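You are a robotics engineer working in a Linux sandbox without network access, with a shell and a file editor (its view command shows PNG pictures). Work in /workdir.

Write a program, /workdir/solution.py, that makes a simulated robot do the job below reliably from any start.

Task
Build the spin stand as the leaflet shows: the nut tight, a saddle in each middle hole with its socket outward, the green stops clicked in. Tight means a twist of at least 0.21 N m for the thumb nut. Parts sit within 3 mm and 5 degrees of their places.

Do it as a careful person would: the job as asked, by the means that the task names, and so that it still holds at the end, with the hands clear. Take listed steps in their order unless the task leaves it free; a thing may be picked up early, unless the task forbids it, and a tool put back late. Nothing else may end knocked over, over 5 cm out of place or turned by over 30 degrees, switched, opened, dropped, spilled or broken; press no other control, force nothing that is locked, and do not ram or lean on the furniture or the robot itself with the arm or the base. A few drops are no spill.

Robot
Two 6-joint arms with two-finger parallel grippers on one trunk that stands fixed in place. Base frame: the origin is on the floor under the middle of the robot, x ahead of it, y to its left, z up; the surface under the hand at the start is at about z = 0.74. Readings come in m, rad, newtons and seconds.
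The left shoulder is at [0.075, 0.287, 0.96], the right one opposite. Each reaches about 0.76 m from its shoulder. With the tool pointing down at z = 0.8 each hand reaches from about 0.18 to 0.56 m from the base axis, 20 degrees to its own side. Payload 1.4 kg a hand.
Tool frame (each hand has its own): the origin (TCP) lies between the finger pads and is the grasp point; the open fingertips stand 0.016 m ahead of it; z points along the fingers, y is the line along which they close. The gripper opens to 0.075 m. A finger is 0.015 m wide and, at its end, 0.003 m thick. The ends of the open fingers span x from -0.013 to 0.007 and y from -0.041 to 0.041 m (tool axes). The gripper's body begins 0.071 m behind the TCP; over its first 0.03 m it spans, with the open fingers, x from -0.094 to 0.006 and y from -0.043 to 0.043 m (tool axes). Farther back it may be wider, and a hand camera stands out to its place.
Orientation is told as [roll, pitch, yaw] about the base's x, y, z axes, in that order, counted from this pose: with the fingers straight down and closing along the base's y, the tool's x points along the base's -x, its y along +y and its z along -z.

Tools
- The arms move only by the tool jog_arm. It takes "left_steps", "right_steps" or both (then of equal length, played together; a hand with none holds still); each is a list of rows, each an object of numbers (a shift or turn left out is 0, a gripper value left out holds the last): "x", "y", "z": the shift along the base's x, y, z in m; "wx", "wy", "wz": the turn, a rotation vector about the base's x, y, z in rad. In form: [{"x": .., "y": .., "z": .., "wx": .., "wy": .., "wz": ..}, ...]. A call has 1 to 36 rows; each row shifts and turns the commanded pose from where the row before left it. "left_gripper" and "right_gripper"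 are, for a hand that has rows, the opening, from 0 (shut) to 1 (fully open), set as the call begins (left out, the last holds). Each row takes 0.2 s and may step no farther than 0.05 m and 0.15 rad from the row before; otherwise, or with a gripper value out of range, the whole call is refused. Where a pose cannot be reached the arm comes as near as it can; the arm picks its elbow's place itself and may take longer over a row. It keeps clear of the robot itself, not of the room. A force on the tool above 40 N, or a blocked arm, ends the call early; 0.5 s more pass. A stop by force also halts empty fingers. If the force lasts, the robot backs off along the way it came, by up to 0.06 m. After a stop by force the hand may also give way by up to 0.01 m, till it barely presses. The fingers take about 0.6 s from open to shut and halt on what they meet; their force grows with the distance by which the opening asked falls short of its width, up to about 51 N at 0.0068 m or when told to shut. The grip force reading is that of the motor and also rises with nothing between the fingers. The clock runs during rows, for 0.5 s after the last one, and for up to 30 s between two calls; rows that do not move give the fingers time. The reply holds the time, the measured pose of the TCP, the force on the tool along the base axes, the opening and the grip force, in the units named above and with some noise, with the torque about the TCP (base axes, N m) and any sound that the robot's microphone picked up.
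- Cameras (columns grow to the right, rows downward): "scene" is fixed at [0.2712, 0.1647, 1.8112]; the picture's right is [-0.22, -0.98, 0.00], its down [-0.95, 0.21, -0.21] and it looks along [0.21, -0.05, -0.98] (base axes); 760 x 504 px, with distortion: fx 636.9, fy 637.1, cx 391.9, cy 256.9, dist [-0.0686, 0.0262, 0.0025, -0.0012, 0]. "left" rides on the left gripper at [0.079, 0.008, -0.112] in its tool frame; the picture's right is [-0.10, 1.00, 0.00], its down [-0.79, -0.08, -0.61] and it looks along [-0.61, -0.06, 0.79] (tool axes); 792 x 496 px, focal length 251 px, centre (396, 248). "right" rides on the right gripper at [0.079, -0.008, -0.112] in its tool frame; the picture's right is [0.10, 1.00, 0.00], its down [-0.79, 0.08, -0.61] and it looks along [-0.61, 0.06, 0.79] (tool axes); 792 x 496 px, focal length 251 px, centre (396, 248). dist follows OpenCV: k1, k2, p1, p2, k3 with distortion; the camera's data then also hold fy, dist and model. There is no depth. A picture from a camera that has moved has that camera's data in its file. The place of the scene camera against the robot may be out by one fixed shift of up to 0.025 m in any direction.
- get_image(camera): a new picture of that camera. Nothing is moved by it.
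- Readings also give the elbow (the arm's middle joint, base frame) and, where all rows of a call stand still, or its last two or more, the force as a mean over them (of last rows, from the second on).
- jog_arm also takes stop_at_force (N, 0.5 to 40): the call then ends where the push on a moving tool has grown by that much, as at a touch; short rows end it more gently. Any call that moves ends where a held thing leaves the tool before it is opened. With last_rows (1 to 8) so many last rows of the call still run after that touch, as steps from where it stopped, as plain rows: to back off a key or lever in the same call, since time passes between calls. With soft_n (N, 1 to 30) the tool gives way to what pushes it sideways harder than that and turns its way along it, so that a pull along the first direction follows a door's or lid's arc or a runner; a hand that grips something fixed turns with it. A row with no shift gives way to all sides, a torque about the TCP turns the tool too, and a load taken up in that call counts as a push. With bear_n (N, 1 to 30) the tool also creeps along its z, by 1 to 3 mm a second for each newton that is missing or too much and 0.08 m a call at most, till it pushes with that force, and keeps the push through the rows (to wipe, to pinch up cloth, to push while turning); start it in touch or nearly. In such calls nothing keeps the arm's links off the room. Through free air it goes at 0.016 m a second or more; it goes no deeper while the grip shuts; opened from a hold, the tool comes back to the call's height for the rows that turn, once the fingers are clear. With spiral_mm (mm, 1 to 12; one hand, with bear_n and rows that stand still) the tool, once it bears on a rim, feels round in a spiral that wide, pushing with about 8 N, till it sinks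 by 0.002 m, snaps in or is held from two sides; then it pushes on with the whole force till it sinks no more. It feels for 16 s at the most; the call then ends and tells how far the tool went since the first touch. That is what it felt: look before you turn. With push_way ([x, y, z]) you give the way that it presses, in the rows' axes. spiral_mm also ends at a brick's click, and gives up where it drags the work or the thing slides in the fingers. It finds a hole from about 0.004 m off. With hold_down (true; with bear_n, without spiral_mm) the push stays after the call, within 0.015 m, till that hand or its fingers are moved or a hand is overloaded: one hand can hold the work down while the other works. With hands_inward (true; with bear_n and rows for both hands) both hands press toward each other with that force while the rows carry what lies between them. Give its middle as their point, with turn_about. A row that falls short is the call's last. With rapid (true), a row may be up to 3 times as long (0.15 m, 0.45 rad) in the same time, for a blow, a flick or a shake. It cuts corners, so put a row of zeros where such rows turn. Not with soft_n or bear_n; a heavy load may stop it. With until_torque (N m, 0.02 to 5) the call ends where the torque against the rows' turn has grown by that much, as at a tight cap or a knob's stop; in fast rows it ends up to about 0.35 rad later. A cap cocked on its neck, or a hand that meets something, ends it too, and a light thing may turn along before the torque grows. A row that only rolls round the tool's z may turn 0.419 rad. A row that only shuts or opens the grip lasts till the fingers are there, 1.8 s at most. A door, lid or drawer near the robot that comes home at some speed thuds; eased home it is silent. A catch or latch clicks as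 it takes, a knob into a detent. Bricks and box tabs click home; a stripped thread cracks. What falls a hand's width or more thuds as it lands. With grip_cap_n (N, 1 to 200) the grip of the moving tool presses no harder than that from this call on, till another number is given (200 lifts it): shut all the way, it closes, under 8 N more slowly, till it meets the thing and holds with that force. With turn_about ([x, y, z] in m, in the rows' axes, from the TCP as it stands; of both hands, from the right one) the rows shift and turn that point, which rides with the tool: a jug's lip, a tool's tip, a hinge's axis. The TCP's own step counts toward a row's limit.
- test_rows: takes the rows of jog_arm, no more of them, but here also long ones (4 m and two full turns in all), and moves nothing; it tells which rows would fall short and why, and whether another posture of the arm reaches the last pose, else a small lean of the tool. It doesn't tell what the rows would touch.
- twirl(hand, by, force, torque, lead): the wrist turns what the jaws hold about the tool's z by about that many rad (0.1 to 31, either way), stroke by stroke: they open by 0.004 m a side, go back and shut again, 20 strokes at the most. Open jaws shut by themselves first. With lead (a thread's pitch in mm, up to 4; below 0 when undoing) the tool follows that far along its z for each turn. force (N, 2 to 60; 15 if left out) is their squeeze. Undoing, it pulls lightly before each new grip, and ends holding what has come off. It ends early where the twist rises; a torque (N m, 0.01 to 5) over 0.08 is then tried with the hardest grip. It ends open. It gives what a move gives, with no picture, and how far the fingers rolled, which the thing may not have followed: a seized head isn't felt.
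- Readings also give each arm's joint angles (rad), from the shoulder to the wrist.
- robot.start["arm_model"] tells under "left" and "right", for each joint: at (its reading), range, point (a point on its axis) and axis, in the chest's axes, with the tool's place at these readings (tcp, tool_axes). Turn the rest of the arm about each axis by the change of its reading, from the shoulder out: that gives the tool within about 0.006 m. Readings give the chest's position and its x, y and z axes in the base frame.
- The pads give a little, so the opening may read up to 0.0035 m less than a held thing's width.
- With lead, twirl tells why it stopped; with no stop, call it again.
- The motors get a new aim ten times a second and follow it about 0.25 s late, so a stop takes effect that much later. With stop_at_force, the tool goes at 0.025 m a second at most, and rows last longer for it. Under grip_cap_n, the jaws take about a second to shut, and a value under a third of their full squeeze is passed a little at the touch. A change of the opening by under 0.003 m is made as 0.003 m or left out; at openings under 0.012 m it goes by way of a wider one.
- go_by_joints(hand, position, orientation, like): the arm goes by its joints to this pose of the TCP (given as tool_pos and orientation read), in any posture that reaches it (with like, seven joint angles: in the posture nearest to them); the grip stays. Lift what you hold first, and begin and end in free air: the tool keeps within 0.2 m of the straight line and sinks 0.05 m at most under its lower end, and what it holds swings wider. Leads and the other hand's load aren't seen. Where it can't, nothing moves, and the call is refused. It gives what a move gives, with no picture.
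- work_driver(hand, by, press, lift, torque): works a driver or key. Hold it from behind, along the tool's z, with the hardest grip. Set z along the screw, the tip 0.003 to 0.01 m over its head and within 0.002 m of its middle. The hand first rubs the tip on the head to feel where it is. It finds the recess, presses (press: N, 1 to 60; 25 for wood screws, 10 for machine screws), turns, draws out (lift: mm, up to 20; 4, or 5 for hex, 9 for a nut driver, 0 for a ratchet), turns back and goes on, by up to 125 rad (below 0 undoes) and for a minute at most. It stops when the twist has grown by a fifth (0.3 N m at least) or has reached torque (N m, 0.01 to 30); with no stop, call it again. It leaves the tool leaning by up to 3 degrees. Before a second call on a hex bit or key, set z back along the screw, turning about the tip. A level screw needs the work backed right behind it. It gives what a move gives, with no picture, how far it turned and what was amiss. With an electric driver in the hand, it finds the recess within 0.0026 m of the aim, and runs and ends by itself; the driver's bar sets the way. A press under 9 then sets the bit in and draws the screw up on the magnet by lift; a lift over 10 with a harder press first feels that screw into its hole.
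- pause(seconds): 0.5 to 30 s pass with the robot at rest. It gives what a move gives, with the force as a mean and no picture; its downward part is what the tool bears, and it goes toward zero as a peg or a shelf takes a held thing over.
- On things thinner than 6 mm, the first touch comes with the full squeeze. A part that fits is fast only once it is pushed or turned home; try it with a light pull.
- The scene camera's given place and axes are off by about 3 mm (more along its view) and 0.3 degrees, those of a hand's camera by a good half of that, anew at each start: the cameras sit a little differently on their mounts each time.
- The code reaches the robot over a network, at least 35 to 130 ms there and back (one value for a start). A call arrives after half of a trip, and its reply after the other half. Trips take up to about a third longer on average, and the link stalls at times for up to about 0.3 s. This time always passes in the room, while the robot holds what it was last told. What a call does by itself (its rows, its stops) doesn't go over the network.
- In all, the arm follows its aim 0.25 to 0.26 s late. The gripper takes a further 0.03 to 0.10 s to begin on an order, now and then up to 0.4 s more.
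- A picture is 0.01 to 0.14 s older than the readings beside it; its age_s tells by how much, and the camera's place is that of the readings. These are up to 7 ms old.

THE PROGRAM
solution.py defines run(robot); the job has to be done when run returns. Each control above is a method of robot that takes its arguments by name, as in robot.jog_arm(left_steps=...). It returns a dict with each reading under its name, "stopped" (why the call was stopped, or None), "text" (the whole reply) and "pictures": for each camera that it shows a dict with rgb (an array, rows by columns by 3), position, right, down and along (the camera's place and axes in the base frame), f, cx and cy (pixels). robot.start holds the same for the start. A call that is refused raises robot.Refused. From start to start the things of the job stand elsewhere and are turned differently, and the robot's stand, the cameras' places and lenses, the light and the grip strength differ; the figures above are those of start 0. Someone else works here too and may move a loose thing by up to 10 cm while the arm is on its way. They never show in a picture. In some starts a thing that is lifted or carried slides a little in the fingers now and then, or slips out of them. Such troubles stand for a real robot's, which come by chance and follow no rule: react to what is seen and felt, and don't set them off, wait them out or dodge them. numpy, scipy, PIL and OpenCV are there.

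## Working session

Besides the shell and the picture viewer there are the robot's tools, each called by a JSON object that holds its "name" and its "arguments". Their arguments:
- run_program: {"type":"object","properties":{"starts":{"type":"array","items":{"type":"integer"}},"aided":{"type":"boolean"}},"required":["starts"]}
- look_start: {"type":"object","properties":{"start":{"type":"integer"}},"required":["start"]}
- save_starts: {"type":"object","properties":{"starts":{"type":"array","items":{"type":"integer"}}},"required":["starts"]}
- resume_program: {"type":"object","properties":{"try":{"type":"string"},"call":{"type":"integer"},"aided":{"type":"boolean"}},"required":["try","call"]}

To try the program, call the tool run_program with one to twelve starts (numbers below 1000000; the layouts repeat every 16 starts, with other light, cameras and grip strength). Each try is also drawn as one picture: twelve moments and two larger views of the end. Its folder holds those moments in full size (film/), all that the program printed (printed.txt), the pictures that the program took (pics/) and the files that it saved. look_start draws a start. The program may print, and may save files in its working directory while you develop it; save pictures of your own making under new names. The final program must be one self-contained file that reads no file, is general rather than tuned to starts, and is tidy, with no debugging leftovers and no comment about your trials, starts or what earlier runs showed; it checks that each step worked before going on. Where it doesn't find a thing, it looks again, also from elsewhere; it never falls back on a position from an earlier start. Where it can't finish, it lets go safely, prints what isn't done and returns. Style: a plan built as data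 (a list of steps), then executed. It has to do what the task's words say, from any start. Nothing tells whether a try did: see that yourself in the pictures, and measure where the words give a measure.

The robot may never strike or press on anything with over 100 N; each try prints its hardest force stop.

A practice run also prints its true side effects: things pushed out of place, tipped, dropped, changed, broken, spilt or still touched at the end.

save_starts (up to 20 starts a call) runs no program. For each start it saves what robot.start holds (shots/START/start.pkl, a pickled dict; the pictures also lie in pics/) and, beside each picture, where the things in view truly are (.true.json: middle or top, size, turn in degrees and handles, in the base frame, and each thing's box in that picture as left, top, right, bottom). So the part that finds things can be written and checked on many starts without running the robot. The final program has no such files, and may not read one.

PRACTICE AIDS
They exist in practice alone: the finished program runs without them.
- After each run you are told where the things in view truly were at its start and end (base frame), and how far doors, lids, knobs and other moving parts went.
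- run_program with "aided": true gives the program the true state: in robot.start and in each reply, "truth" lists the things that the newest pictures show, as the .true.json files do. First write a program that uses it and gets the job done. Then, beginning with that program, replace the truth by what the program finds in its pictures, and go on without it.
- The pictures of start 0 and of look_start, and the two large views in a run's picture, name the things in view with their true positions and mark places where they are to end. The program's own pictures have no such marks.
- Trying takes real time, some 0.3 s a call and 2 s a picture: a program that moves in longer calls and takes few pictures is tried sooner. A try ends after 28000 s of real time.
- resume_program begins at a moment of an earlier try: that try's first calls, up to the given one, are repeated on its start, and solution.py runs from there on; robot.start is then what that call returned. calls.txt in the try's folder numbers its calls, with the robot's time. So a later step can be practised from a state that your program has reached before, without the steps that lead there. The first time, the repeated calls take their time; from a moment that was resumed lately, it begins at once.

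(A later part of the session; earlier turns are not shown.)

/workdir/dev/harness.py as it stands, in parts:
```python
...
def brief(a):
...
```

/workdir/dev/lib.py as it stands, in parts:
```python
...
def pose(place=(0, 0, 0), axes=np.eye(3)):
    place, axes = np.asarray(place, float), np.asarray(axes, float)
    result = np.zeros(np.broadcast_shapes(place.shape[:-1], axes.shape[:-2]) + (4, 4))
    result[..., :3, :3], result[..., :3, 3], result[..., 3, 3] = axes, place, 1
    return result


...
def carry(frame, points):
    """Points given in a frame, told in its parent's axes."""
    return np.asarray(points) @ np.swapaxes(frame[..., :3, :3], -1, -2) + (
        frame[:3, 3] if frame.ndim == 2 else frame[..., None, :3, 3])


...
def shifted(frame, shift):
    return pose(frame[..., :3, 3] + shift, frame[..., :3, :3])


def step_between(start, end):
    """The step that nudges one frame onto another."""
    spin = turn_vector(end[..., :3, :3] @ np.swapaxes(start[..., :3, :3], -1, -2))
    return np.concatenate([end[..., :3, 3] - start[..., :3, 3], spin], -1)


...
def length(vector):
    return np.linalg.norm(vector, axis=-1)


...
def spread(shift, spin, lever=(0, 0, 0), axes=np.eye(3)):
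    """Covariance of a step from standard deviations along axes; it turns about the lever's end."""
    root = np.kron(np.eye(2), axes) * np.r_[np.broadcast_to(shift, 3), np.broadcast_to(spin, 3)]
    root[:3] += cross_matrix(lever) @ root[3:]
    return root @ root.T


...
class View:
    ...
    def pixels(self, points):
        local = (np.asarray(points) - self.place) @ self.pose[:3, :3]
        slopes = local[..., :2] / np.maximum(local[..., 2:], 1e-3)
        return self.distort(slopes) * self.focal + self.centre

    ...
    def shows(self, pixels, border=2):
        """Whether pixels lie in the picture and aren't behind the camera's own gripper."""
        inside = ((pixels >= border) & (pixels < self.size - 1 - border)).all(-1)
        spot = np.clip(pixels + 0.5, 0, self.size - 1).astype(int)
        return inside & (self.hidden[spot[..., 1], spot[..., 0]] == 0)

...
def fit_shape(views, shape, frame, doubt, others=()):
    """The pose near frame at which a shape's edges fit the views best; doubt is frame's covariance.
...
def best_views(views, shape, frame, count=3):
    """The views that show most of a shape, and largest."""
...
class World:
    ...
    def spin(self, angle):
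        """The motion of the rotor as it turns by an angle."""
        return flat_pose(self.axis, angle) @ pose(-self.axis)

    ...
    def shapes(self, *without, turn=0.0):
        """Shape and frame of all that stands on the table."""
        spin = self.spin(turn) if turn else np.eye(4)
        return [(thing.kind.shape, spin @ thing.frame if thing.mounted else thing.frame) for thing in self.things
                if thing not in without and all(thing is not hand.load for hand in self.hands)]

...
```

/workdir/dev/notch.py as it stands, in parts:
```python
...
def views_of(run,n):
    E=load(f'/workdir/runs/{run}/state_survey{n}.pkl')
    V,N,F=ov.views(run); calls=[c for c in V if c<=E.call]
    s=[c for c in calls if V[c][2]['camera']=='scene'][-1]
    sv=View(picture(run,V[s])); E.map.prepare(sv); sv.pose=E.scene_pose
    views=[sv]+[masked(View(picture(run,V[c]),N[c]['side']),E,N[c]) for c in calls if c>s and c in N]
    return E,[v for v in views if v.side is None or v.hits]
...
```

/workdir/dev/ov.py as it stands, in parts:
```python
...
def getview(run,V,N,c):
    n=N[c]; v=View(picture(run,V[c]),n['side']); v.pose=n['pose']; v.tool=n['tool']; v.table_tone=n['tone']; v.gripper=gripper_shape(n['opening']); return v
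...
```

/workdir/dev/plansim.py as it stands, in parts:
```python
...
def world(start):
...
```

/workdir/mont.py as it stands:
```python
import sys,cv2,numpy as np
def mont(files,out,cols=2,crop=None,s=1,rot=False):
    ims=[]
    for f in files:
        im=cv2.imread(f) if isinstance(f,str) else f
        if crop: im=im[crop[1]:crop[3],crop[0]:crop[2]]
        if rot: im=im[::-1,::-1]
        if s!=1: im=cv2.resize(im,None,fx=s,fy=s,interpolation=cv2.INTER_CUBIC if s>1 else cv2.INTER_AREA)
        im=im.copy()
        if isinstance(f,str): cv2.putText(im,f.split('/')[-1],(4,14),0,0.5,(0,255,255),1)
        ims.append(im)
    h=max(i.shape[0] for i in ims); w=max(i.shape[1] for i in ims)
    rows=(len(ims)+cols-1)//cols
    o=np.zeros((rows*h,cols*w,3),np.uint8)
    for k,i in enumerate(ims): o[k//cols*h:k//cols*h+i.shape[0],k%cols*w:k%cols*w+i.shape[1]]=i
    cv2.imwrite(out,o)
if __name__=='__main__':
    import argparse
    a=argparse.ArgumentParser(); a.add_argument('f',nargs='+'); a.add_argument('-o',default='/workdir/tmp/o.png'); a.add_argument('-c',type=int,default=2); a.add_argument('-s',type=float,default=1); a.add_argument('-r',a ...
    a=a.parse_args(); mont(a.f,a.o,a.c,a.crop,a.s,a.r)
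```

View /workdir/tmp/o.png

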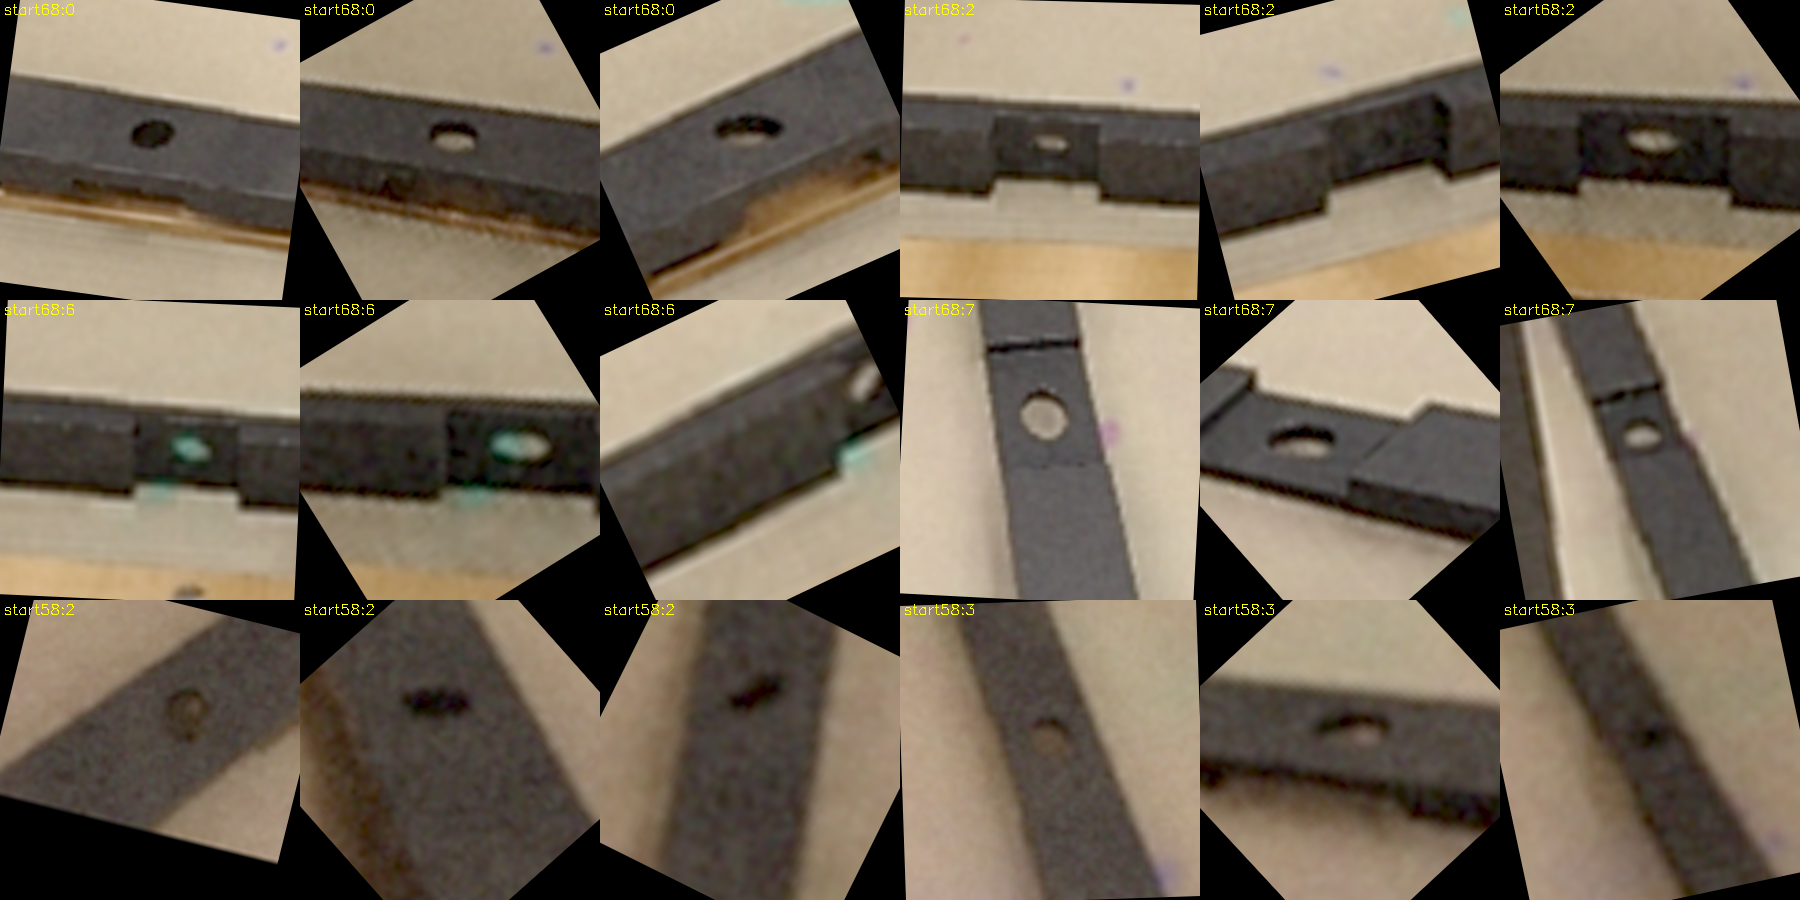

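```bash
cd /workdir; ls runs/030_start58 | grep -v state_ | head; ls runs/030_start58/film | tr '\n' ' '; tail -5 runs/030_start58/printed.txt | cut -c1-200; sed -n '/^ 424 === state/,/^ 583 === state/p' runs/030_start58/trace.txt | grep -E "offset_of|check_seated|-> .*deg|TROUBLE|SURPR|mount |slip_on|feel|tighten|pull" | sed 's/  */ /g' | cut -c1-150 | head -40
```

```text
calls.txt
film
film.png
log.pkl
pics
printed.txt
solution.py
trace.txt
00_0s.png 01_66s.png 02_121s.png 03_211s.png 04_323s.png 05_492s.png 06_823s.png 07_1022s.png 08_1238s.png 09_1463s.png 10_1682s.png 11_1893s.png Trouble with tightening the thumb nut: the left arm fell short: out of reach
Trouble with tightening the thumb nut: the thumb nut doesn't sit right
Trouble with tightening the thumb nut: the thumb nut doesn't sit right
Trouble with tightening the thumb nut: the thumb nut doesn't sit right
stop at trouble the thumb nut doesn't sit right
 424 mount black arm
 457 slip_on right [444.4 43.8 140.3] y52 l24 r-0 black arm silver arm@[458 61 94] [ 0.0 0.0 -740.0] y90 l180 r0 0.0075
 463 check_seated right black arm@[458 61 94] 0.004 black arm@[458 61 94]
 464 offset_of . black arm@[458 61 94] .
 464 -> [-0.3 -0.6 1.3]mm [-0.1 -0.0 0.0]deg
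 464 mount clamp disc
 486 slip_on right [453.5 56.8 137.5] y41 l28 r1 clamp disc red hub@[458 62 44] [ 0.0 0.0 -680.0] y-170 l180 r0 0.0055
 492 check_seated right clamp disc@[458 62 104] 0.0055 red hub@[458 62 44]
 493 offset_of . clamp disc@[458 62 104] .
 493 -> [ 0.2 -0.7 1.2]mm [ 0.7 -0.6 -0.0]deg
 493 mount thumb nut
 533 slip_on left [459.3 64.1 142.5] y71 l-4 r0 thumb nut red hub@[459 62 44] [ 0.0 0.0 -668.5] y110 l180 r0 0
 537 check_seated left thumb nut@[458 61 115] 0.0032 red hub@[458 61 44]
 538 offset_of . thumb nut@[458 61 115] .
 538 -> [-0.1 -0.1 1.2]mm [ 0.2 0.2 -0.0]deg
 538 === step 11 tightening the thumb nut
 538 tighten
 547 tighten.set_opening r rows1 trail[ 0.2 -0.7 1.7] F[2.8 0.8 0.8] Tz0.01 open24.8
 555 g.tighten l rows14 trail[ 3.4 -1.3 0.4] F[-7.2 5.5 -0.6] Tz-0.08 open47.6
 556 tighten.set_opening l rows1 trail[-0.9 0.9 0.2] F[-4.3 3.7 0.7] Tz-0.03 open30.2
 557 g.tighten l rows36 trail[-0.3 0.1 -0.0] F[-6.1 3.8 -1.3] Tz0.09 open30.2
 558 g.tighten l rows24 trail[ 3.3 -1.7 0.7] F[-5.7 5.8 -0.4] Tz-0.02 open48.2
 559 tighten.set_opening l rows1 trail[-1.0 0.0 0.9] F[-1.7 1.3 1.8] Tz-0.02 open30.6
 560 g.tighten l rows36 trail[-0.7 0.2 0.3] F[-7.1 3.3 -1.8] Tz0.06 open30.6
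 561 g.tighten l rows24 trail[ 2.5 -1.5 1.6] F[-0.4 0.9 0.7] Tz-0.03 open47.6
 562 tighten.set_opening l rows1 trail[-1.0 0.4 1.2] F[ 1.0 -0.7 3.0] Tz-0.03 open30.7
 563 g.tighten l rows36 trail[-0.8 0.9 0.3] F[-6.8 3.1 1.1] Tz0.08 open30.7
 564 g.tighten l rows24 trail[ 2.5 -1.0 0.5] F[-6.5 5.8 -0.7] Tz-0.07 open47.7
 565 tighten.set_opening l rows1 trail[-1.2 0.6 0.6] F[-1.8 2.0 1.6] Tz-0.01 open30.8
 566 g.tighten l rows36 trail[-0.6 1.1 -0.1] F[-6.8 3.2 -0.4] Tz0.08 open30.8
 567 g.tighten l rows24 trail[ 2.6 -1.2 1.2] F[-6.6 5.9 -0.4] Tz-0.08 open47.8
 568 tighten.set_opening l rows1 trail[-0.9 0.9 1.4] F[-3.9 3.0 1.3] Tz-0.03 open30.7
 569 g.tighten l rows36 trail[-1.0 0.8 0.6] F[-7.0 3.3 0.6] Tz0.13 open30.7
 570 g.tighten l rows24 trail[ 2.4 -1.5 0.7] F[-5.8 5.2 -0.9] Tz-0.02 open47.7
 571 tighten.set_opening l rows1 trail[-1.4 0.6 0.5] F[-1.7 1.5 1.8] Tz-0.02 open30.6
 572 g.tighten l rows36 trail[-0.5 0.5 0.1] F[-7.7 2.9 -0.8] Tz0.09 open30.6
 573 g.tighten l rows24 trail[ 2.0 -0.6 1.5] F[ 0.3 -0.4 0.1] Tz-0.01 open47.5
 574 tighten.set_opening l rows1 trail[-0.7 1.4 0.5] F[-4.6 3.9 -0.1] Tz0.01 open30.2
 575 g.tighten l rows36 trail[-0.4 0.3 -0.1] F[-5.6 3.7 -1.6] Tz0.11 open30.2
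 576 g.tighten l rows24 trail[ 2.0 -0.8 1.2] F[-6.7 5.1 -0.9] Tz-0.04 open48.2
```

```bash
cd /workdir; sed -n '/^ 538 === step 11/,/^ 641 === state/p' runs/030_start58/trace.txt | grep -E "offset_of|check_seated|-> .*deg|TROUBLE|SURPR|pull|stopped|heard|fit_mounted" | sed 's/  */ /g' | cut -c1-190 | head -24; cd dev; python3 ovs.py 030 58:538:c 58:641:c 58:464:c 58:493:c -s 420 -c 4
```

```text
 583 tighten.set_opening l rows1 trail[0.0 0.0 0.0] F[-3.7 3.0 1.3] Tz-0.19 open30.2 stopped=stopped in row 1 (left hand): the force on the tool passed its limit at 40 N (the readings are fr
 583 TROUBLE the left arm fell short: stopped in row 1 (left hand): the force on the tool passed its limit at 40 N (the readings are from after the stop); the commanded pose is now the measu
 632 g.tighten l rows36 trail[0.0 0.0 0.0] F[-5.9 4.8 -2.4] Tz-0.18 open29.8 stopped=stopped in row 5 (left hand): the torque grew by the amount asked; the commanded pose is now the measured
 634 pull_tight left arr(40, 6)
 635 g.pull_tight l rows2 trail[-3.3 0.9 1.5] F[ 6.5 -4.7 6.7] Tz0.25 open32.6
 636 g.pull_tight l rows2 trail[-3.2 1.5 1.5] F[ 8.3 -4.9 6.5] Tz0.27 open32.4
 637 g.pull_tight l rows2 trail[-2.2 1.0 2.3] F[ 5.0 -4.4 8.1] Tz0.41 open30.2
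 638 g.pull_tight l rows2 trail[-1.8 1.2 2.5] F[ 4.2 -4.4 6.8] Tz0.60 open30.2
 640 check_seated left thumb nut@[459 61 108] 0.0032 red hub@[459 61 44]
 641 offset_of . thumb nut@[459 61 108] .
 641 fit fit_mounted thumb nut q0.73 n103 d[0.1 0.7 4.2]mm [-0.4 0.6 -0.0]deg
 641 fit fit_mounted thumb nut q0.75 n103 d[-0.4 -0.1 -2.0]mm [-0.7 0.6 0.0]deg
 641 -> [0.1 0.7 4.2]mm [-0.4 0.6 0.0]deg
 641 TROUBLE the thumb nut doesn't sit right
```

View /workdir/tmp/o.png

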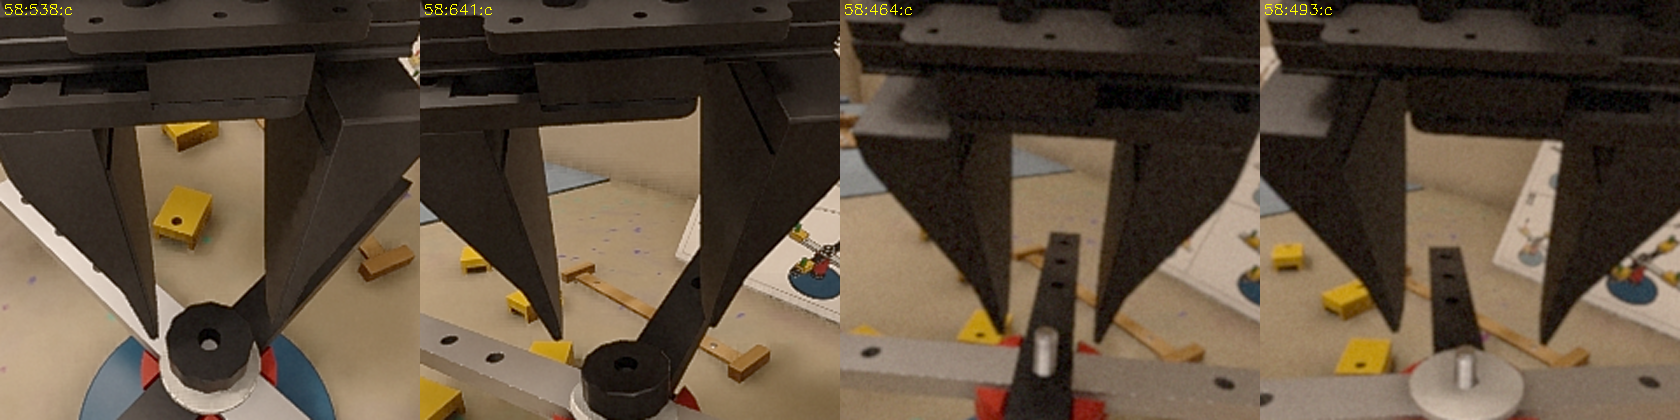

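```bash
cd /workdir/dev; cat > stackpic.py <<'EOF'
from notch import *
from tools import mont
ims=[]
for a in sys.argv[1:]:
    run,n,name=a.split(':'); E,views=views_of(run,n)
    t=[t for t in E.world.things if name in t.kind.name][0]
    views=[v for v in views if v.side and v.shows(v.pixels(t.middle)) and (t.middle-v.place)@v.pose[:3,2]>0.03]
    for v in sorted(views,key=lambda v:length(t.middle-v.place))[:6]:
        c=v.pixels(t.middle); r=0.05*v.focal[0]/length(t.middle-v.place)
        M=np.array([[2*r/300,0,c[0]-r],[0,2*r/300,c[1]-r]])
        im=cv2.warpAffine(v.rgb[...,::-1],M,(300,300),flags=cv2.WARP_INVERSE_MAP|cv2.INTER_CUBIC)
        im=(255*(im/255.)**0.6).astype(np.uint8)
        up=v.pixels(t.middle+0.01*Z)-c; ang=np.degrees(np.arctan2(up[0],-up[1]))
        im=cv2.warpAffine(im,cv2.getRotationMatrix2D((150,150),ang,1),(300,300))
        cv2.putText(im,a[4:],(3,14),0,0.5,(0,255,255),1); ims.append(im)
    while len(ims)%6: ims.append(np.zeros((300,300,3),np.uint8))
mont(ims,'/workdir/tmp/o.png',6)
EOF
python3 stackpic.py 030_start58:0:silver 030_start58:2:silver 030_start58:6:silver
```

```text
(no output)
```

View /workdir/tmp/o.png

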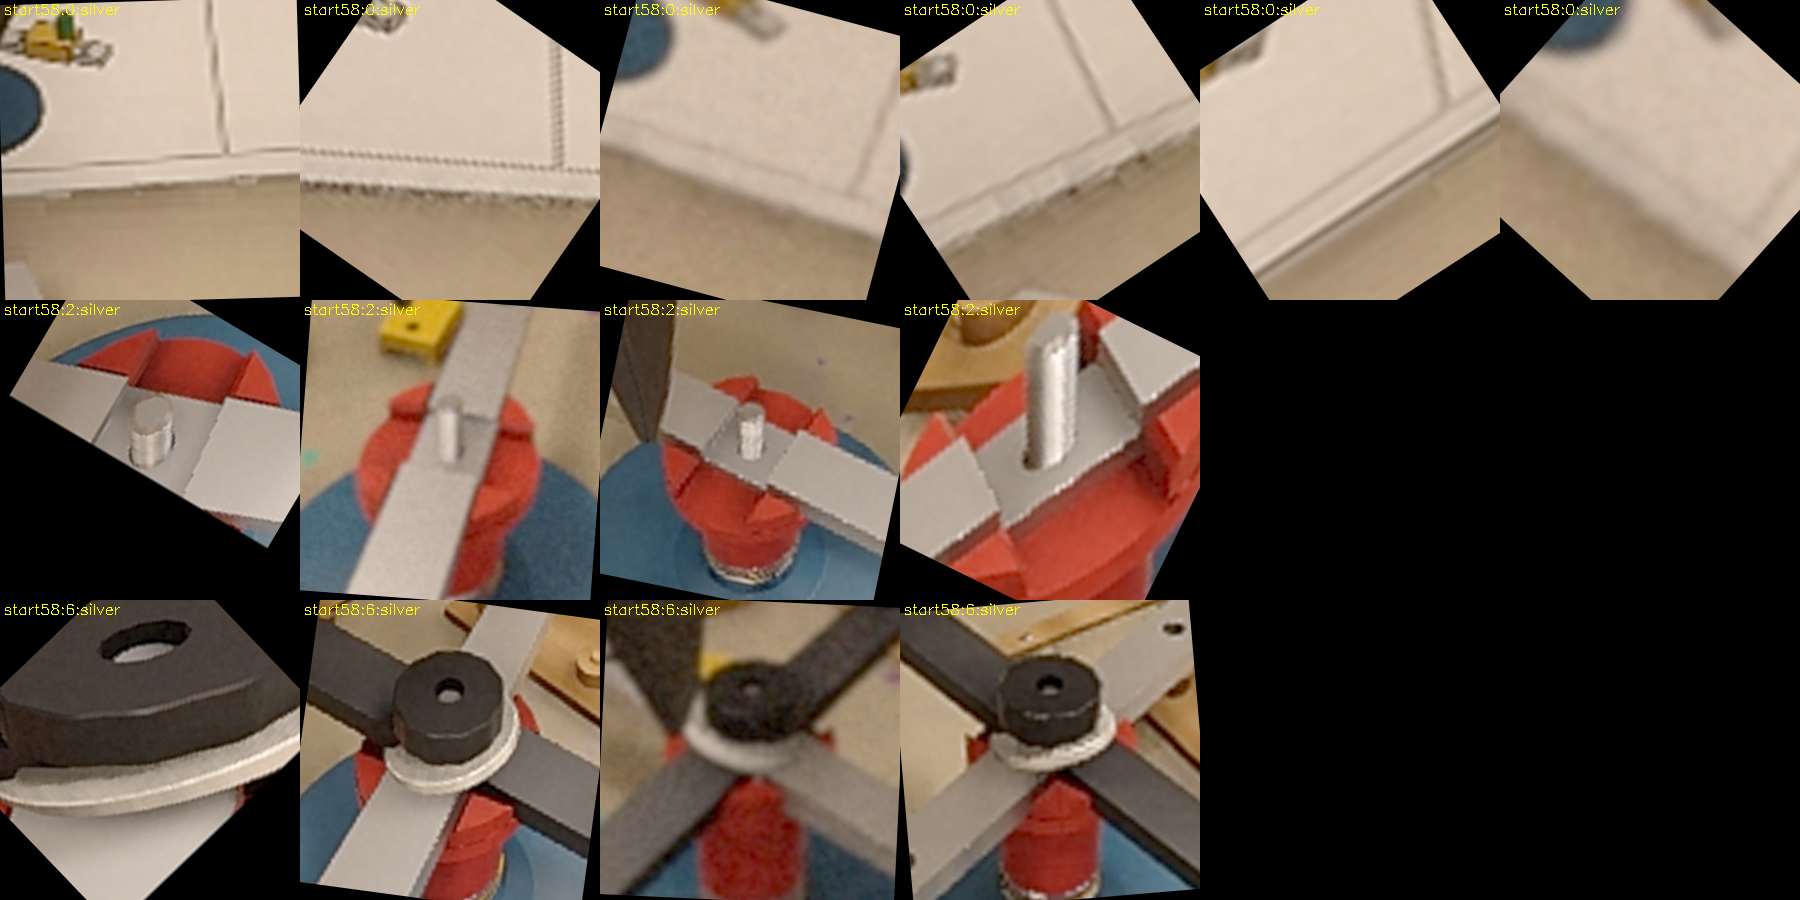

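```bash
cd /workdir/dev; cat > zoom.py <<'EOF'
"""zoom.py RUN kind radius_mm call ..."""
from ov import *
run,name,rad=sys.argv[1:4]; V,N,F=views(run); ims=[]
for c in map(int,sys.argv[4:]):
    while c not in N: c+=1
    v=getview(run,V,N,c); n=N[c]
    fr=[f for k,f,m in n['things'] if name in k]
    fr=fr[0] if fr else n['tool']@n['held']
    mid=carry(fr,np.array([0,0,5e-3])); p=v.pixels(mid); r=float(rad)*1e-3*v.focal[0]/length(mid-v.place); S=400
    im=cv2.warpAffine(v.rgb[...,::-1],np.array([[-2*r/S,0,p[0]+r],[0,-2*r/S,p[1]+r]]),(S,S),flags=cv2.WARP_INVERSE_MAP|cv2.INTER_CUBIC)
    im=(255*(im/255.)**0.5).astype(np.uint8); cv2.putText(im,str(c),(3,14),0,0.5,(0,255,255),1); ims.append(im)
mont(ims,'/workdir/tmp/o.png',4)
EOF
grep -E "^ *4[2-6][0-9] .*(look|go |take \[|lay_aside|slip_on|glide|feel|SURP)" ../runs/030_start58/trace.txt | sed 's/  */ /g' | cut -c1-110 | head -40; python3 zoom.py 030_start58 black 45 427 432 441 448 456 460 464 470
```

```text
 421 look right hits 15/35 sd0.83 tool [ 559.5 -247.2 213.9] y-9 l25 r-5 vs model [-0.1 0.3 -0.2]
 421 go right [ 470.0 -100.0 230.0] y52 l20 r0 0.075
 423 look right hits 26/38 sd0.62 tool [ 476.6 -103.6 230.8] y49 l21 r-1 vs model [ 0.4 -0.4 -0.0]
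 424 go left [404.9 195.5 148.5] y-68 l44 r0 0.036
 426 look left hits 14/23 sd0.81 tool [400.0 198.6 148.4] y-67 l43 r-1 vs model [0.0 0.2 0.1]
 428 look left hits 13/23 sd0.72 tool [406.3 194.6 126.8] y-68 l44 r1 vs model [0.0 0.3 0.1]
 430 look left hits 16/23 sd0.66 tool [404.6 195.3 120.1] y-68 l44 r-1 vs model [-0.1 -0.1 0.0]
 431 glide_to.follow l rows6 trail[-0.0 -0.9 0.5] F[0.0 1.0 2.0] Tz0.02 open35.9
 435 glide_to.follow l rows5 trail[ 4.3 -2.1 1.1] F[ 0.8 -0.6 -4.0] Tz-0.05 open35.9
 436 look left hits 25/28 sd0.59 tool [348.3 148.5 134.3] y-40 l45 r1 vs model [-0.3 0.0 0.1]
 436 take [right black arm@[ 496 -422 0] [ 473.4 -422.1 17.2] y-0 l24 r0 open36 turn0 c1.4]
 436 go right [ 473.4 -422.1 97.2] y-0 l24 r0 0.036
 439 look right hits 19/31 sd0.57 tool [ 468.0 -422.7 99.0] y-1 l23 r-0 vs model [-0.1 0.0 0.2]
 441 look right hits 8/19 sd0.53 tool [ 478.6 -419.1 32.1] y0 l25 r0 vs model [0.3 0.3 0.0]
 443 look right hits 9/21 sd0.50 tool [ 473.7 -421.0 28.5] y-1 l24 r0 vs model [0.3 0.7 0.0]
 445 look right hits 9/22 sd0.49 tool [ 472.9 -421.6 27.8] y-0 l24 r0 vs model [ 0.1 0.5 -0.0]
 446 glide_to.follow r rows5 trail[-0.1 -0.0 1.0] F[-2.6 1.0 2.0] Tz0.05 open36.0
 448 look right hits 9/20 sd0.50 tool [ 473.4 -422.3 18.7] y-1 l24 r-0 vs model [-0.1 -0.2 0.1]
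 449 glide_to.follow r rows4 trail[-1.5 -0.5 -5.2] F[ 0.9 0.1 -4.9] Tz0.03 open21.5
 449 go right [444.1 43.6 151.1] y52 l24 r-0 0.0215
 451 look right hits 21/27 sd0.58 tool [443.9 41.3 150.6] y51 l24 r-0 vs model [ 0.0 -0.1 -0.1]
 453 look right hits 18/21 sd0.57 tool [439.8 41.9 138.8] y52 l23 r0 vs model [-0.4 0.3 -0.3]
 455 look right hits 17/22 sd0.55 tool [443.1 44.9 141.9] y52 l24 r0 vs model [-0.3 0.3 -0.0]
 457 look right hits 18/24 sd0.54 tool [443.4 43.5 140.4] y51 l24 r-0 vs model [ 0.0 -0.1 -0.0]
 457 slip_on right [444.4 43.8 140.3] y52 l24 r-0 black arm silver arm@[458 61 94] [ 0.0 0.0 -740.0] y90 l180 
 458 glide_to.follow r rows7 trail[ 0.2 -0.2 2.8] F[-1.7 -0.5 1.3] Tz0.05 open21.5
 459 glide_to.follow r rows5 trail[ 0.2 -0.1 2.5] F[-0.4 1.1 1.5] Tz0.04 open21.5
 460 glide_to.follow r rows4 trail[ 0.2 -0.2 2.4] F[-1.2 -1.2 0.6] Tz0.06 open21.5
 461 look right hits 18/19 sd0.52 tool [444.4 43.7 122.2] y51 l25 r-0 vs model [-0.0 0.2 -0.0]
 461 let_go right 0.007
 463 glide_to.follow r rows5 trail[ 4.1 2.5 -2.3] F[-0.9 1.0 -2.6] Tz0.04 open29.5
 464 look right hits 20/24 sd0.53 tool [448.0 46.0 146.3] y51 l26 r-0 vs model [ 0.1 -0.1 -0.5]
 464 take [right clamp disc@[ 555 -133 18] [ 553.6 -136.8 31.1] y70 l28 r0 open54 turn0 c1.6]
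 464 go right [ 553.6 -136.8 111.1] y70 l28 r0 0.054
 466 look right hits 17/25 sd0.59 tool [ 562.4 -138.5 114.4] y68 l29 r-1 vs model [ 0.5 -0.4 0.1]
 468 look right hits 7/14 sd0.66 tool [ 549.1 -133.0 45.3] y73 l29 r0 vs model [-0.0 0.3 0.2]
```

View /workdir/tmp/o.png

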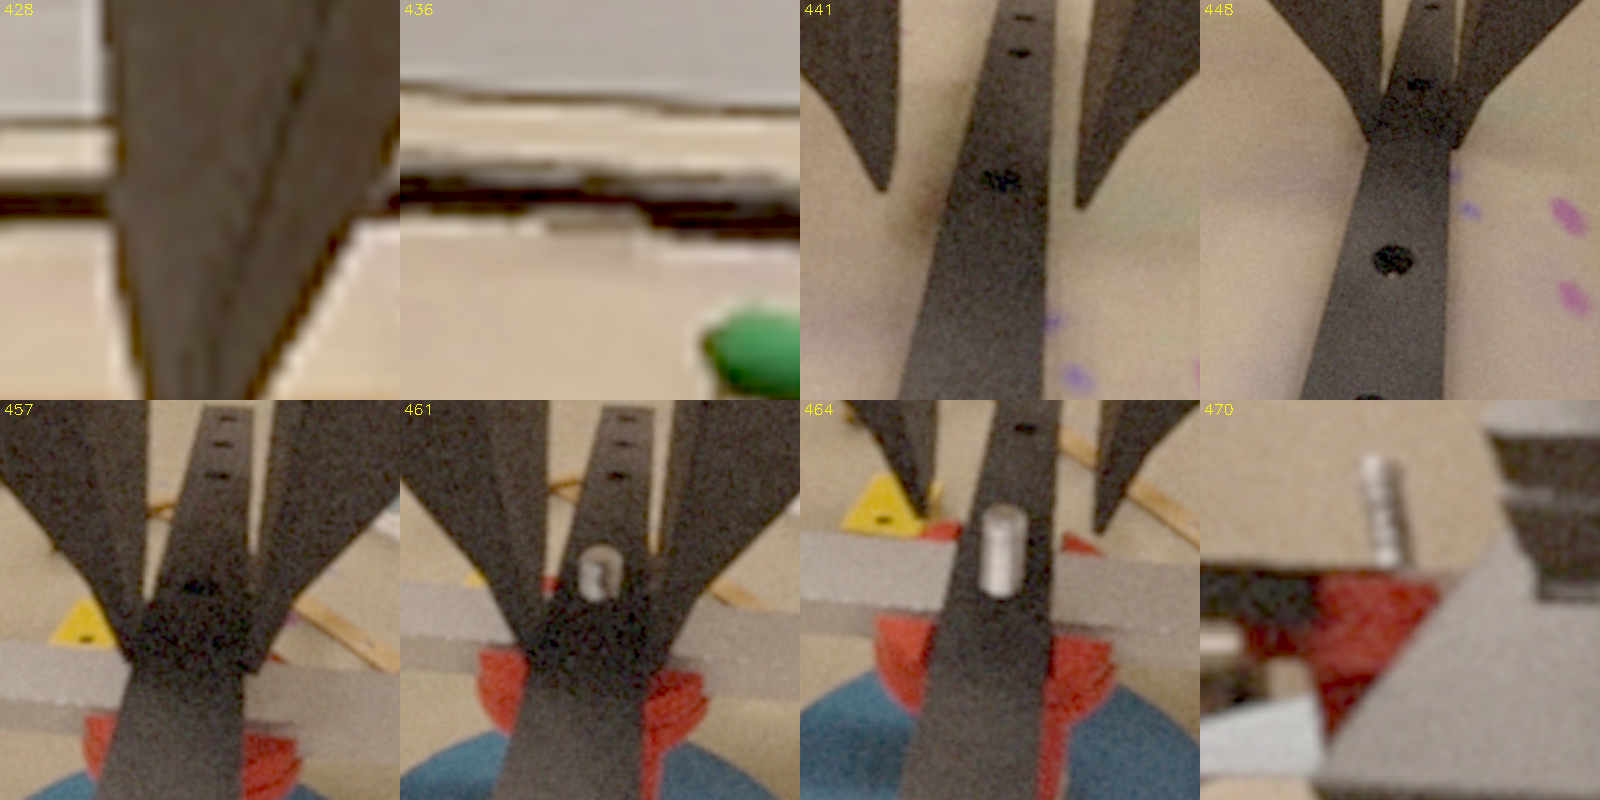

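```bash
cd /workdir/dev; cat > heights.py <<'EOF'
from notch import *
for a in sys.argv[1:]:
    run,n=a.split(':'); E,views=views_of(run,n); line=a
    for t in E.world.rotor:
        if t.kind in (HUB,*ARMS,DISC,NUT):
            line+=f'\n  {brief(t)}'
            for rise in (0,5*MM):
                fr=shifted(t.frame,rise*Z)
                f=fit_shape(best_views(views,t.kind.shape,fr,5),t.kind.shape,fr,spread((MM,MM,2*MM),(0.02,0.02,0.02*(not t.kind.round))),E.world.shapes(t))
                line+=f' | q{f.quality:.2f} {st(step_between(t.frame,f.frame))}'
    print(line)
EOF
python3 heights.py 030_start58:5 030_start58:6 035_start68:10
```

```text
030_start58:5
  red hub@[458  62  44] | q0.57 [ 0.2694 -0.3693  0.3344]mm [-0.0816  0.2864  0.2416]deg | q0.60 [0.0494 0.0798 0.6374]mm [0.3064 0.4501 0.3547]deg
  silver arm@[458  62  94] | q0.63 [ 1.9209 -1.3482 -0.0715]mm [ 0.0966 -0.3428 -0.0007]deg | q0.62 [ 1.9001 -1.3564 -0.0354]mm [ 0.0833 -0.3024 -0.0004]deg
  black arm@[458  62  94] | q0.25 [ 2.0324 -2.1995 -1.2319]mm [ 2.2035 -1.5069 -3.4296]deg | q0.24 [ 2.6131 -1.3937  0.9089]mm [ 2.2358 -1.2674 -3.4944]deg
  clamp disc@[458  62 104] | q0.46 [ 0.3100 -0.3240  3.6340]mm [-1.4218  1.9538  0.0000]deg | q0.46 [ 0.0751 -0.1670  4.3933]mm [-0.6699  2.1564 -0.0000]deg
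  thumb nut@[458  62 115] | q0.70 [ 0.4237 -0.3382 -2.7222]mm [-0.6176  0.3714 -0.0000]deg | q0.70 [ 0.4094 -0.3836 -2.7625]mm [-0.6149  0.4769  0.0000]deg
030_start58:6
  red hub@[458  62  44] | q0.50 [-0.0986  0.9701  0.2938]mm [1.0568 0.7492 0.9862]deg | q0.50 [0.0007 1.0260 0.3744]mm [0.9384 0.5691 0.7735]deg
  silver arm@[458  62  94] | q0.68 [ 1.8072 -1.2534 -0.2273]mm [-0.1701  0.0764  0.1173]deg | q0.68 [ 1.7794 -1.2276 -0.1885]mm [-0.1772  0.0746  0.1137]deg
  black arm@[458  62  94] | q0.22 [ 3.0690 -1.9872 -2.2909]mm [ 1.4539 -1.0549 -3.2428]deg | q0.19 [ 1.4529 -0.0997  9.1500]mm [ 1.8017  0.6983 -3.5065]deg
  clamp disc@[458  62 104] | q0.46 [ 1.4657 -0.1600  2.9487]mm [-1.4353  1.9608  0.0000]deg | q0.44 [ 0.8809 -0.2188  3.7667]mm [-1.4857  1.4961 -0.0000]deg
  thumb nut@[458  62 108] | q0.73 [ 0.6997 -0.2289  4.3003]mm [1.3826 1.0191 0.0000]deg | q0.73 [ 0.6071 -0.0825  4.4654]mm [1.3496 1.1580 0.0000]deg
035_start68:10
  red hub@[459 112  44] | q0.53 [ 0.2943 -0.0616  0.7035]mm [ 0.2519 -0.3730 -0.2780]deg | q0.52 [ 0.4286 -0.1278  0.8751]mm [ 0.2257 -0.6353 -0.3503]deg
  silver arm@[459 112  94] | q0.60 [0.0988 0.0389 0.4499]mm [ 0.1967 -0.5115 -0.0180]deg | q0.60 [0.0972 0.0460 0.4577]mm [ 0.2147 -0.5288 -0.0175]deg
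  black arm@[459 112  94] | q0.80 [-0.0195 -0.5498  5.4496]mm [ 0.2034 -0.1450  0.9411]deg | q0.81 [-0.0140 -0.5425  5.4566]mm [ 0.2053 -0.1500  0.9421]deg
  clamp disc@[459 112 104] | q0.59 [-0.2939 -0.1166  5.2566]mm [0.1054 0.8159 0.0000]deg | q0.59 [-0.3674 -0.0568  5.3762]mm [ 0.2868  0.5305 -0.0000]deg
  thumb nut@[459 112 108] | q0.79 [-0.1490 -0.5663  5.3695]mm [0.5060 0.5911 0.0000]deg | q0.80 [-0.1888 -0.5185  5.4419]mm [ 0.9752  0.6780 -0.0000]deg
```

```bash
cd /workdir/dev; cat > /tmp/w.py <<'EOF'
import sys; sys.path.insert(0,'/workdir/dev')
from notch import *
for n in (5,6):
    E,views=views_of('030_start58',n); t=E.world.all(BLACK_ARM)[0]
    for yaw in (-0.2,-0.1,0,0.1):
        fr=shifted(E.world.spin(yaw)@t.frame,3*MM*Z)
        f=fit_shape(best_views(views,t.kind.shape,fr,5),t.kind.shape,fr,spread((MM,MM,3*MM),(0.05,0.05,0.06)),E.world.shapes(t))
        print(n,yaw,f'q{f.quality:.2f} {st(step_between(t.frame,f.frame))}')
EOF
python3 /tmp/w.py; grep -E "^ *(4[6-9][0-9]|5[0-5][0-9]) .*(fit .*arm|reach \[|turn_rotor|slip_on)" ../runs/030_start58/trace.txt | sed 's/  */ /g' | cut -c1-130; python3 zoom.py 030_start58 hub 110 464 480 486 493 527 538 545 552
```

```text
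5 -0.2 q0.78 [2.0563 0.0222 6.5903]mm [  6.6273 -12.3069  -0.0934]deg
5 -0.1 q0.61 [ 1.5250 -0.4624  5.8525]mm [  6.2303 -11.9214  -0.3539]deg
5 0 q0.59 [1.5872 0.5138 8.1574]mm [  5.6239 -11.1414  -0.8180]deg
5 0.1 q0.31 [1.0233 3.1783 1.7702]mm [ 6.2187 -8.4493  2.3673]deg
6 -0.2 q0.62 [1.8306 0.8491 8.0746]mm [  5.6973 -11.4329  -0.9698]deg
6 -0.1 q0.40 [1.5995 1.3322 9.1155]mm [ 3.8626 -7.7930 -4.1790]deg
6 0 q0.49 [1.4310 1.9844 9.7219]mm [ 4.8137 -9.8954 -2.4215]deg
6 0.1 q0.29 [0.9665 3.1378 1.8446]mm [ 5.3225 -8.2470  3.0873]deg
 461 fit fit_held black arm q0.80 n308 d[-0.7 -0.9 -0.9]mm [-0.6 0.1 0.1]deg
 461 fit fit_held black arm q0.79 n306 d[-0.7 -0.9 -1.0]mm [-0.6 0.2 0.1]deg
 461 fit refit_carrier silver arm q0.56 n440 d[ 0.1 -0.0 0.4]mm [ 0.1 0.1 -0.0]deg
 461 fit refit_carrier silver arm q0.56 n440 d[ 0.1 -0.1 0.4]mm [ 0.1 0.1 -0.0]deg
 464 fit refit_carrier black arm q0.77 n288 d[0.4 0.3 0.3]mm [ 0.0 -0.0 -0.5]deg
 464 fit refit_carrier black arm q0.77 n295 d[-0.1 -0.2 0.4]mm [ 0.1 -0.0 0.0]deg
 464 fit fit_mounted black arm q0.79 n296 d[-0.3 -0.6 1.3]mm [-0.1 -0.0 0.0]deg
 464 fit fit_mounted black arm q0.77 n296 d[-0.4 -0.8 -5.5]mm [-0.2 -0.1 -0.0]deg
 464 reach [right clamp disc@[ 555 -133 18] [ 553.6 -136.8 31.1] y70 l28 r0 open54 turn0 c1.6]
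 486 slip_on right [453.5 56.8 137.5] y41 l28 r1 clamp disc red hub@[458 62 44] [ 0.0 0.0 -680.0] y-170 l180 r0 0.0055
 493 turn_rotor -0.5236
 493 reach [left silver arm@[458 62 94] [345.7 151.6 108.5] y-39 l44 r0 open36 turn0 c2.1]
 496 fit refit_carrier silver arm q0.83 n148 d[ 0.3 -0.2 0.2]mm [0.0 0.0 0.8]deg
 496 fit refit_carrier silver arm q0.82 n149 d[ 0.2 -0.2 0.1]mm [ 0.0 0.0 -0.0]deg
 498 fit refit_carrier silver arm q0.70 n125 d[ 0.0 -0.1 0.2]mm [ 0.0 0.0 -0.0]deg
 498 fit refit_carrier silver arm q0.68 n120 d[ 0.0 -0.1 0.2]mm [0.0 0.1 0.0]deg
 500 fit refit_carrier silver arm q0.68 n120 d[ 0.1 -0.1 0.1]mm [ 0.0 0.1 -0.0]deg
 500 fit refit_carrier silver arm q0.68 n122 d[ 0.1 -0.1 0.2]mm [0.0 0.1 0.0]deg
 502 turn_rotor.set_opening l rows1 trail[-0.1 -1.1 1.1] F[0.0 0.0 2.3] Tz0.01 open23.9
 503 turn_rotor.follow l rows15 trail[ 4.2 -0.9 1.9] F[-3.9 -1.2 1.2] Tz0.07 open23.9
 504 turn_rotor.set_opening l rows1 trail[ 4.1 -0.9 1.7] F[-1.7 -0.8 1.4] Tz0.06 open35.9
 506 fit refit_carrier silver arm q0.72 n133 d[0.3 0.2 0.2]mm [ 0.0 0.0 -0.6]deg
 506 fit refit_carrier silver arm q0.70 n134 d[0.4 0.1 0.3]mm [-0.0 0.0 0.0]deg
 506 reach [left thumb nut@[422 -60 0] [420.7 -60.9 18.7] y-150 l-4 r0 open45 turn0 c0.2]
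 533 slip_on left [459.3 64.1 142.5] y71 l-4 r0 thumb nut red hub@[459 62 44] [ 0.0 0.0 -668.5] y110 l180 r0 0
 538 reach [right silver arm@[458 61 94] [497.5 -38.1 108.0] y111 l52 r-0 open36 turn0 c4.7]
 541 fit refit_carrier silver arm q0.86 n169 d[ 0.1 -1.0 0.0]mm [ 0.1 0.0 -0.2]deg
 541 fit refit_carrier silver arm q0.86 n169 d[ 0.1 -1.0 0.0]mm [ 0.0 0.0 -0.0]deg
 543 fit refit_carrier silver arm q0.77 n153 d[ 0.2 -0.2 0.3]mm [0.1 0.1 0.0]deg
 543 fit refit_carrier silver arm q0.76 n158 d[ 0.2 -0.2 0.3]mm [ 0.1 0.1 -0.0]deg
 545 fit refit_carrier silver arm q0.69 n138 d[ 0.1 -0.2 0.4]mm [-0.1 0.0 0.0]deg
 545 fit refit_carrier silver arm q0.67 n137 d[ 0.1 -0.3 0.4]mm [-0.1 -0.0 0.0]deg
```

View /workdir/tmp/o.png

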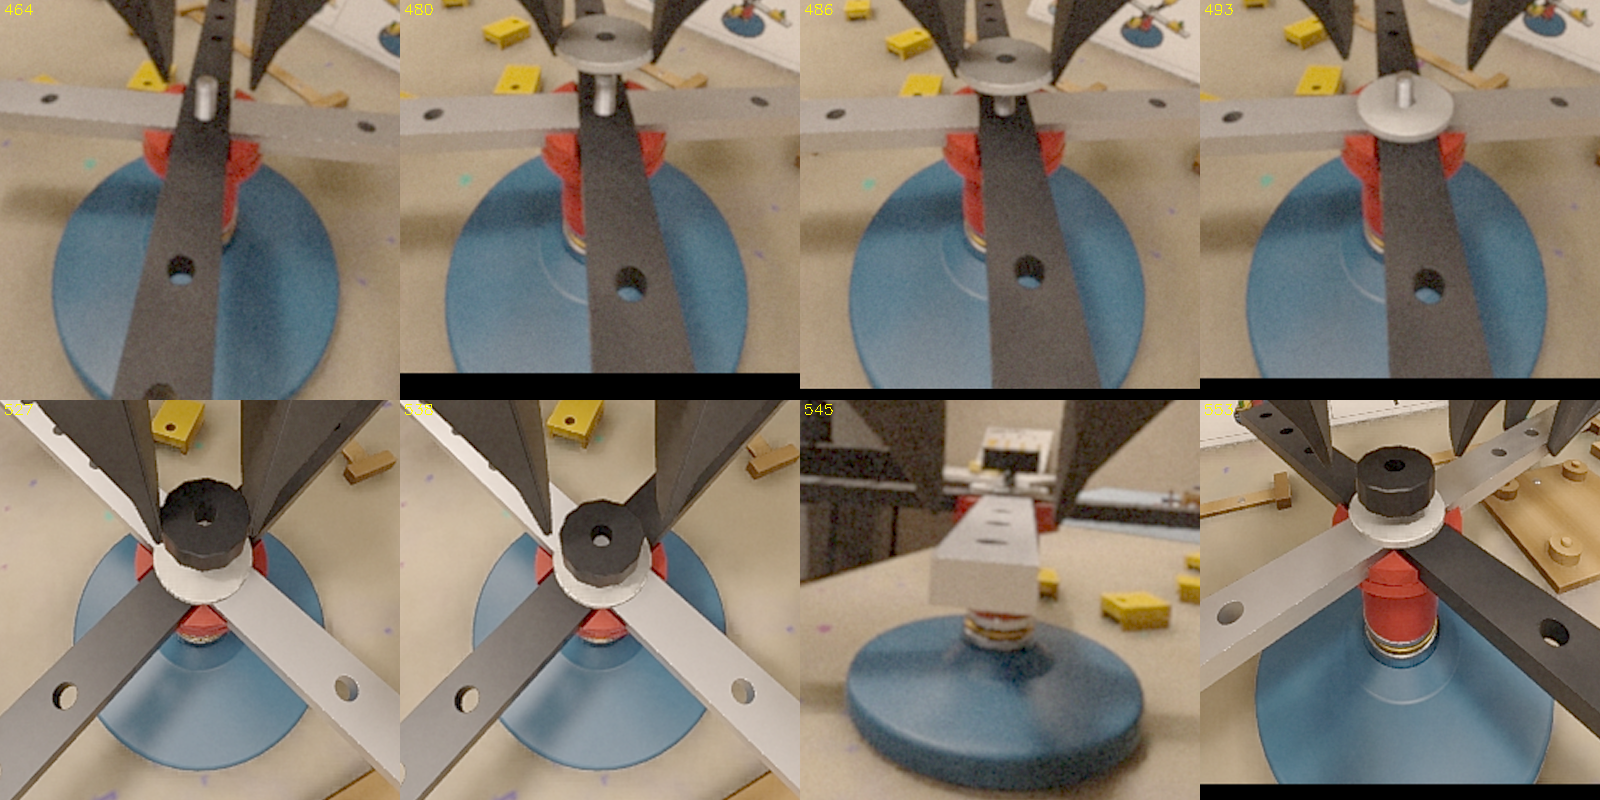

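```bash
cd /workdir; grep -E "^ *(55[2-5]|57[4-9]|58[0-9]|59[0-2]) " runs/030_start58/trace.txt | grep -v "  fit " | sed 's/  */ /g' | cut -c1-130; diff <(sed -n '/def tighten/,/def pull_tight/p' src_030/k_builder.py 2>/dev/null) <(sed -n '/def tighten/,/def pull_tight/p' src/k_builder.py); ls -d src_*
```

```text
 552 align.sink_to l rows9 trail[ 0.1 0.2 -0.8] F[ 2.4 -0.8 1.7] Tz0.04 open47.6
 553 look left hits 27/45 sd0.62 tool [455.5 62.1 148.0] y-12 l26 r-0 vs model [ 0.1 0.4 -0.1]
 553 -> [455.5 61.3 149.1] y-12 l26 r0
 554 glide_to.follow l rows7 trail[-0.0 -0.3 1.7] F[0.2 0.2 0.9] Tz-0.01 open47.6
 555 g.tighten l rows14 trail[ 3.4 -1.3 0.4] F[-7.2 5.5 -0.6] Tz-0.08 open47.6
 574 tighten.set_opening l rows1 trail[-0.7 1.4 0.5] F[-4.6 3.9 -0.1] Tz0.01 open30.2
 575 g.tighten l rows36 trail[-0.4 0.3 -0.1] F[-5.6 3.7 -1.6] Tz0.11 open30.2
 576 g.tighten l rows24 trail[ 2.0 -0.8 1.2] F[-6.7 5.1 -0.9] Tz-0.04 open48.2
 577 tighten.set_opening l rows1 trail[-1.2 0.1 1.4] F[-2.8 2.5 1.8] Tz-0.08 open30.2
 578 g.tighten l rows36 trail[-1.0 1.0 0.8] F[-7.4 2.8 1.4] Tz0.10 open30.2
 579 g.tighten l rows24 trail[ 1.4 -1.0 0.6] F[-6.8 5.4 -0.2] Tz-0.07 open48.1
 580 tighten.set_opening l rows1 trail[-1.0 0.6 1.2] F[-2.0 1.8 1.8] Tz-0.06 open30.4
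 581 g.tighten l rows36 trail[-0.8 1.2 0.4] F[-6.4 3.6 1.1] Tz0.10 open30.3
 582 g.tighten l rows24 trail[ 1.0 -0.6 0.7] F[-6.1 5.1 0.2] Tz-0.04 open48.4
 583 tighten.set_opening l rows1 trail[0.0 0.0 0.0] F[-3.7 3.0 1.3] Tz-0.19 open30.2 stopped=stopped in row 1 (left hand): the for
 583 TROUBLE the left arm fell short: stopped in row 1 (left hand): the force on the tool passed its limit at 40 N (the readings a
 583 === state t5 at call 583 cpu 149
 583 === step 0 freeing the hands
 583 free_hands
 584 free_hands.set_opening l rows1 trail[-1.2 0.1 -0.8] F[ 1.1 -0.3 1.5] Tz-0.01 open37.1
 585 glide_to.follow l rows5 trail[ 1.9 -2.0 -0.9] F[-6.5 5.3 -2.4] Tz-0.06 open37.1
 586 travel.follow l rows17 trail[-3.9 -1.3 -1.8] F[2.3 2.8 0.5] Tz0.05 open37.1
 587 free_hands.set_opening r rows1 trail[ 0.7 -1.4 1.8] F[-3.6 -0.7 -0.6] Tz0.00 open31.9
 588 glide_to.follow r rows5 trail[ 0.2 -1.7 -2.1] F[ 0.3 0.0 -2.6] Tz-0.01 open31.9
 589 travel.follow r rows22 trail[2.0 0.3 1.1] F[ 3.6 -2.5 1.7] Tz0.07 open31.9
 589 === step 1 looking over the table
 589 survey
 590 tour left [ 0.0 0.0 40.0]
 590 go left [370.0 100.0 210.0] y-17 l0 r0 0.075
 591 travel.follow l rows13 trail[ 6.0 1.4 -0.6] F[-5.1 3.6 -3.5] Tz-0.03 open75.0
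 592 look left hits 82/94 sd0.42 tool [376.6 100.5 210.0] y-19 l2 r-0 vs model [-0.2 -0.2 0.2]
 592 go left [370.0 360.0 210.0] y17 l-0 r9 0.035
src_028
src_029
src_030
src_035
```

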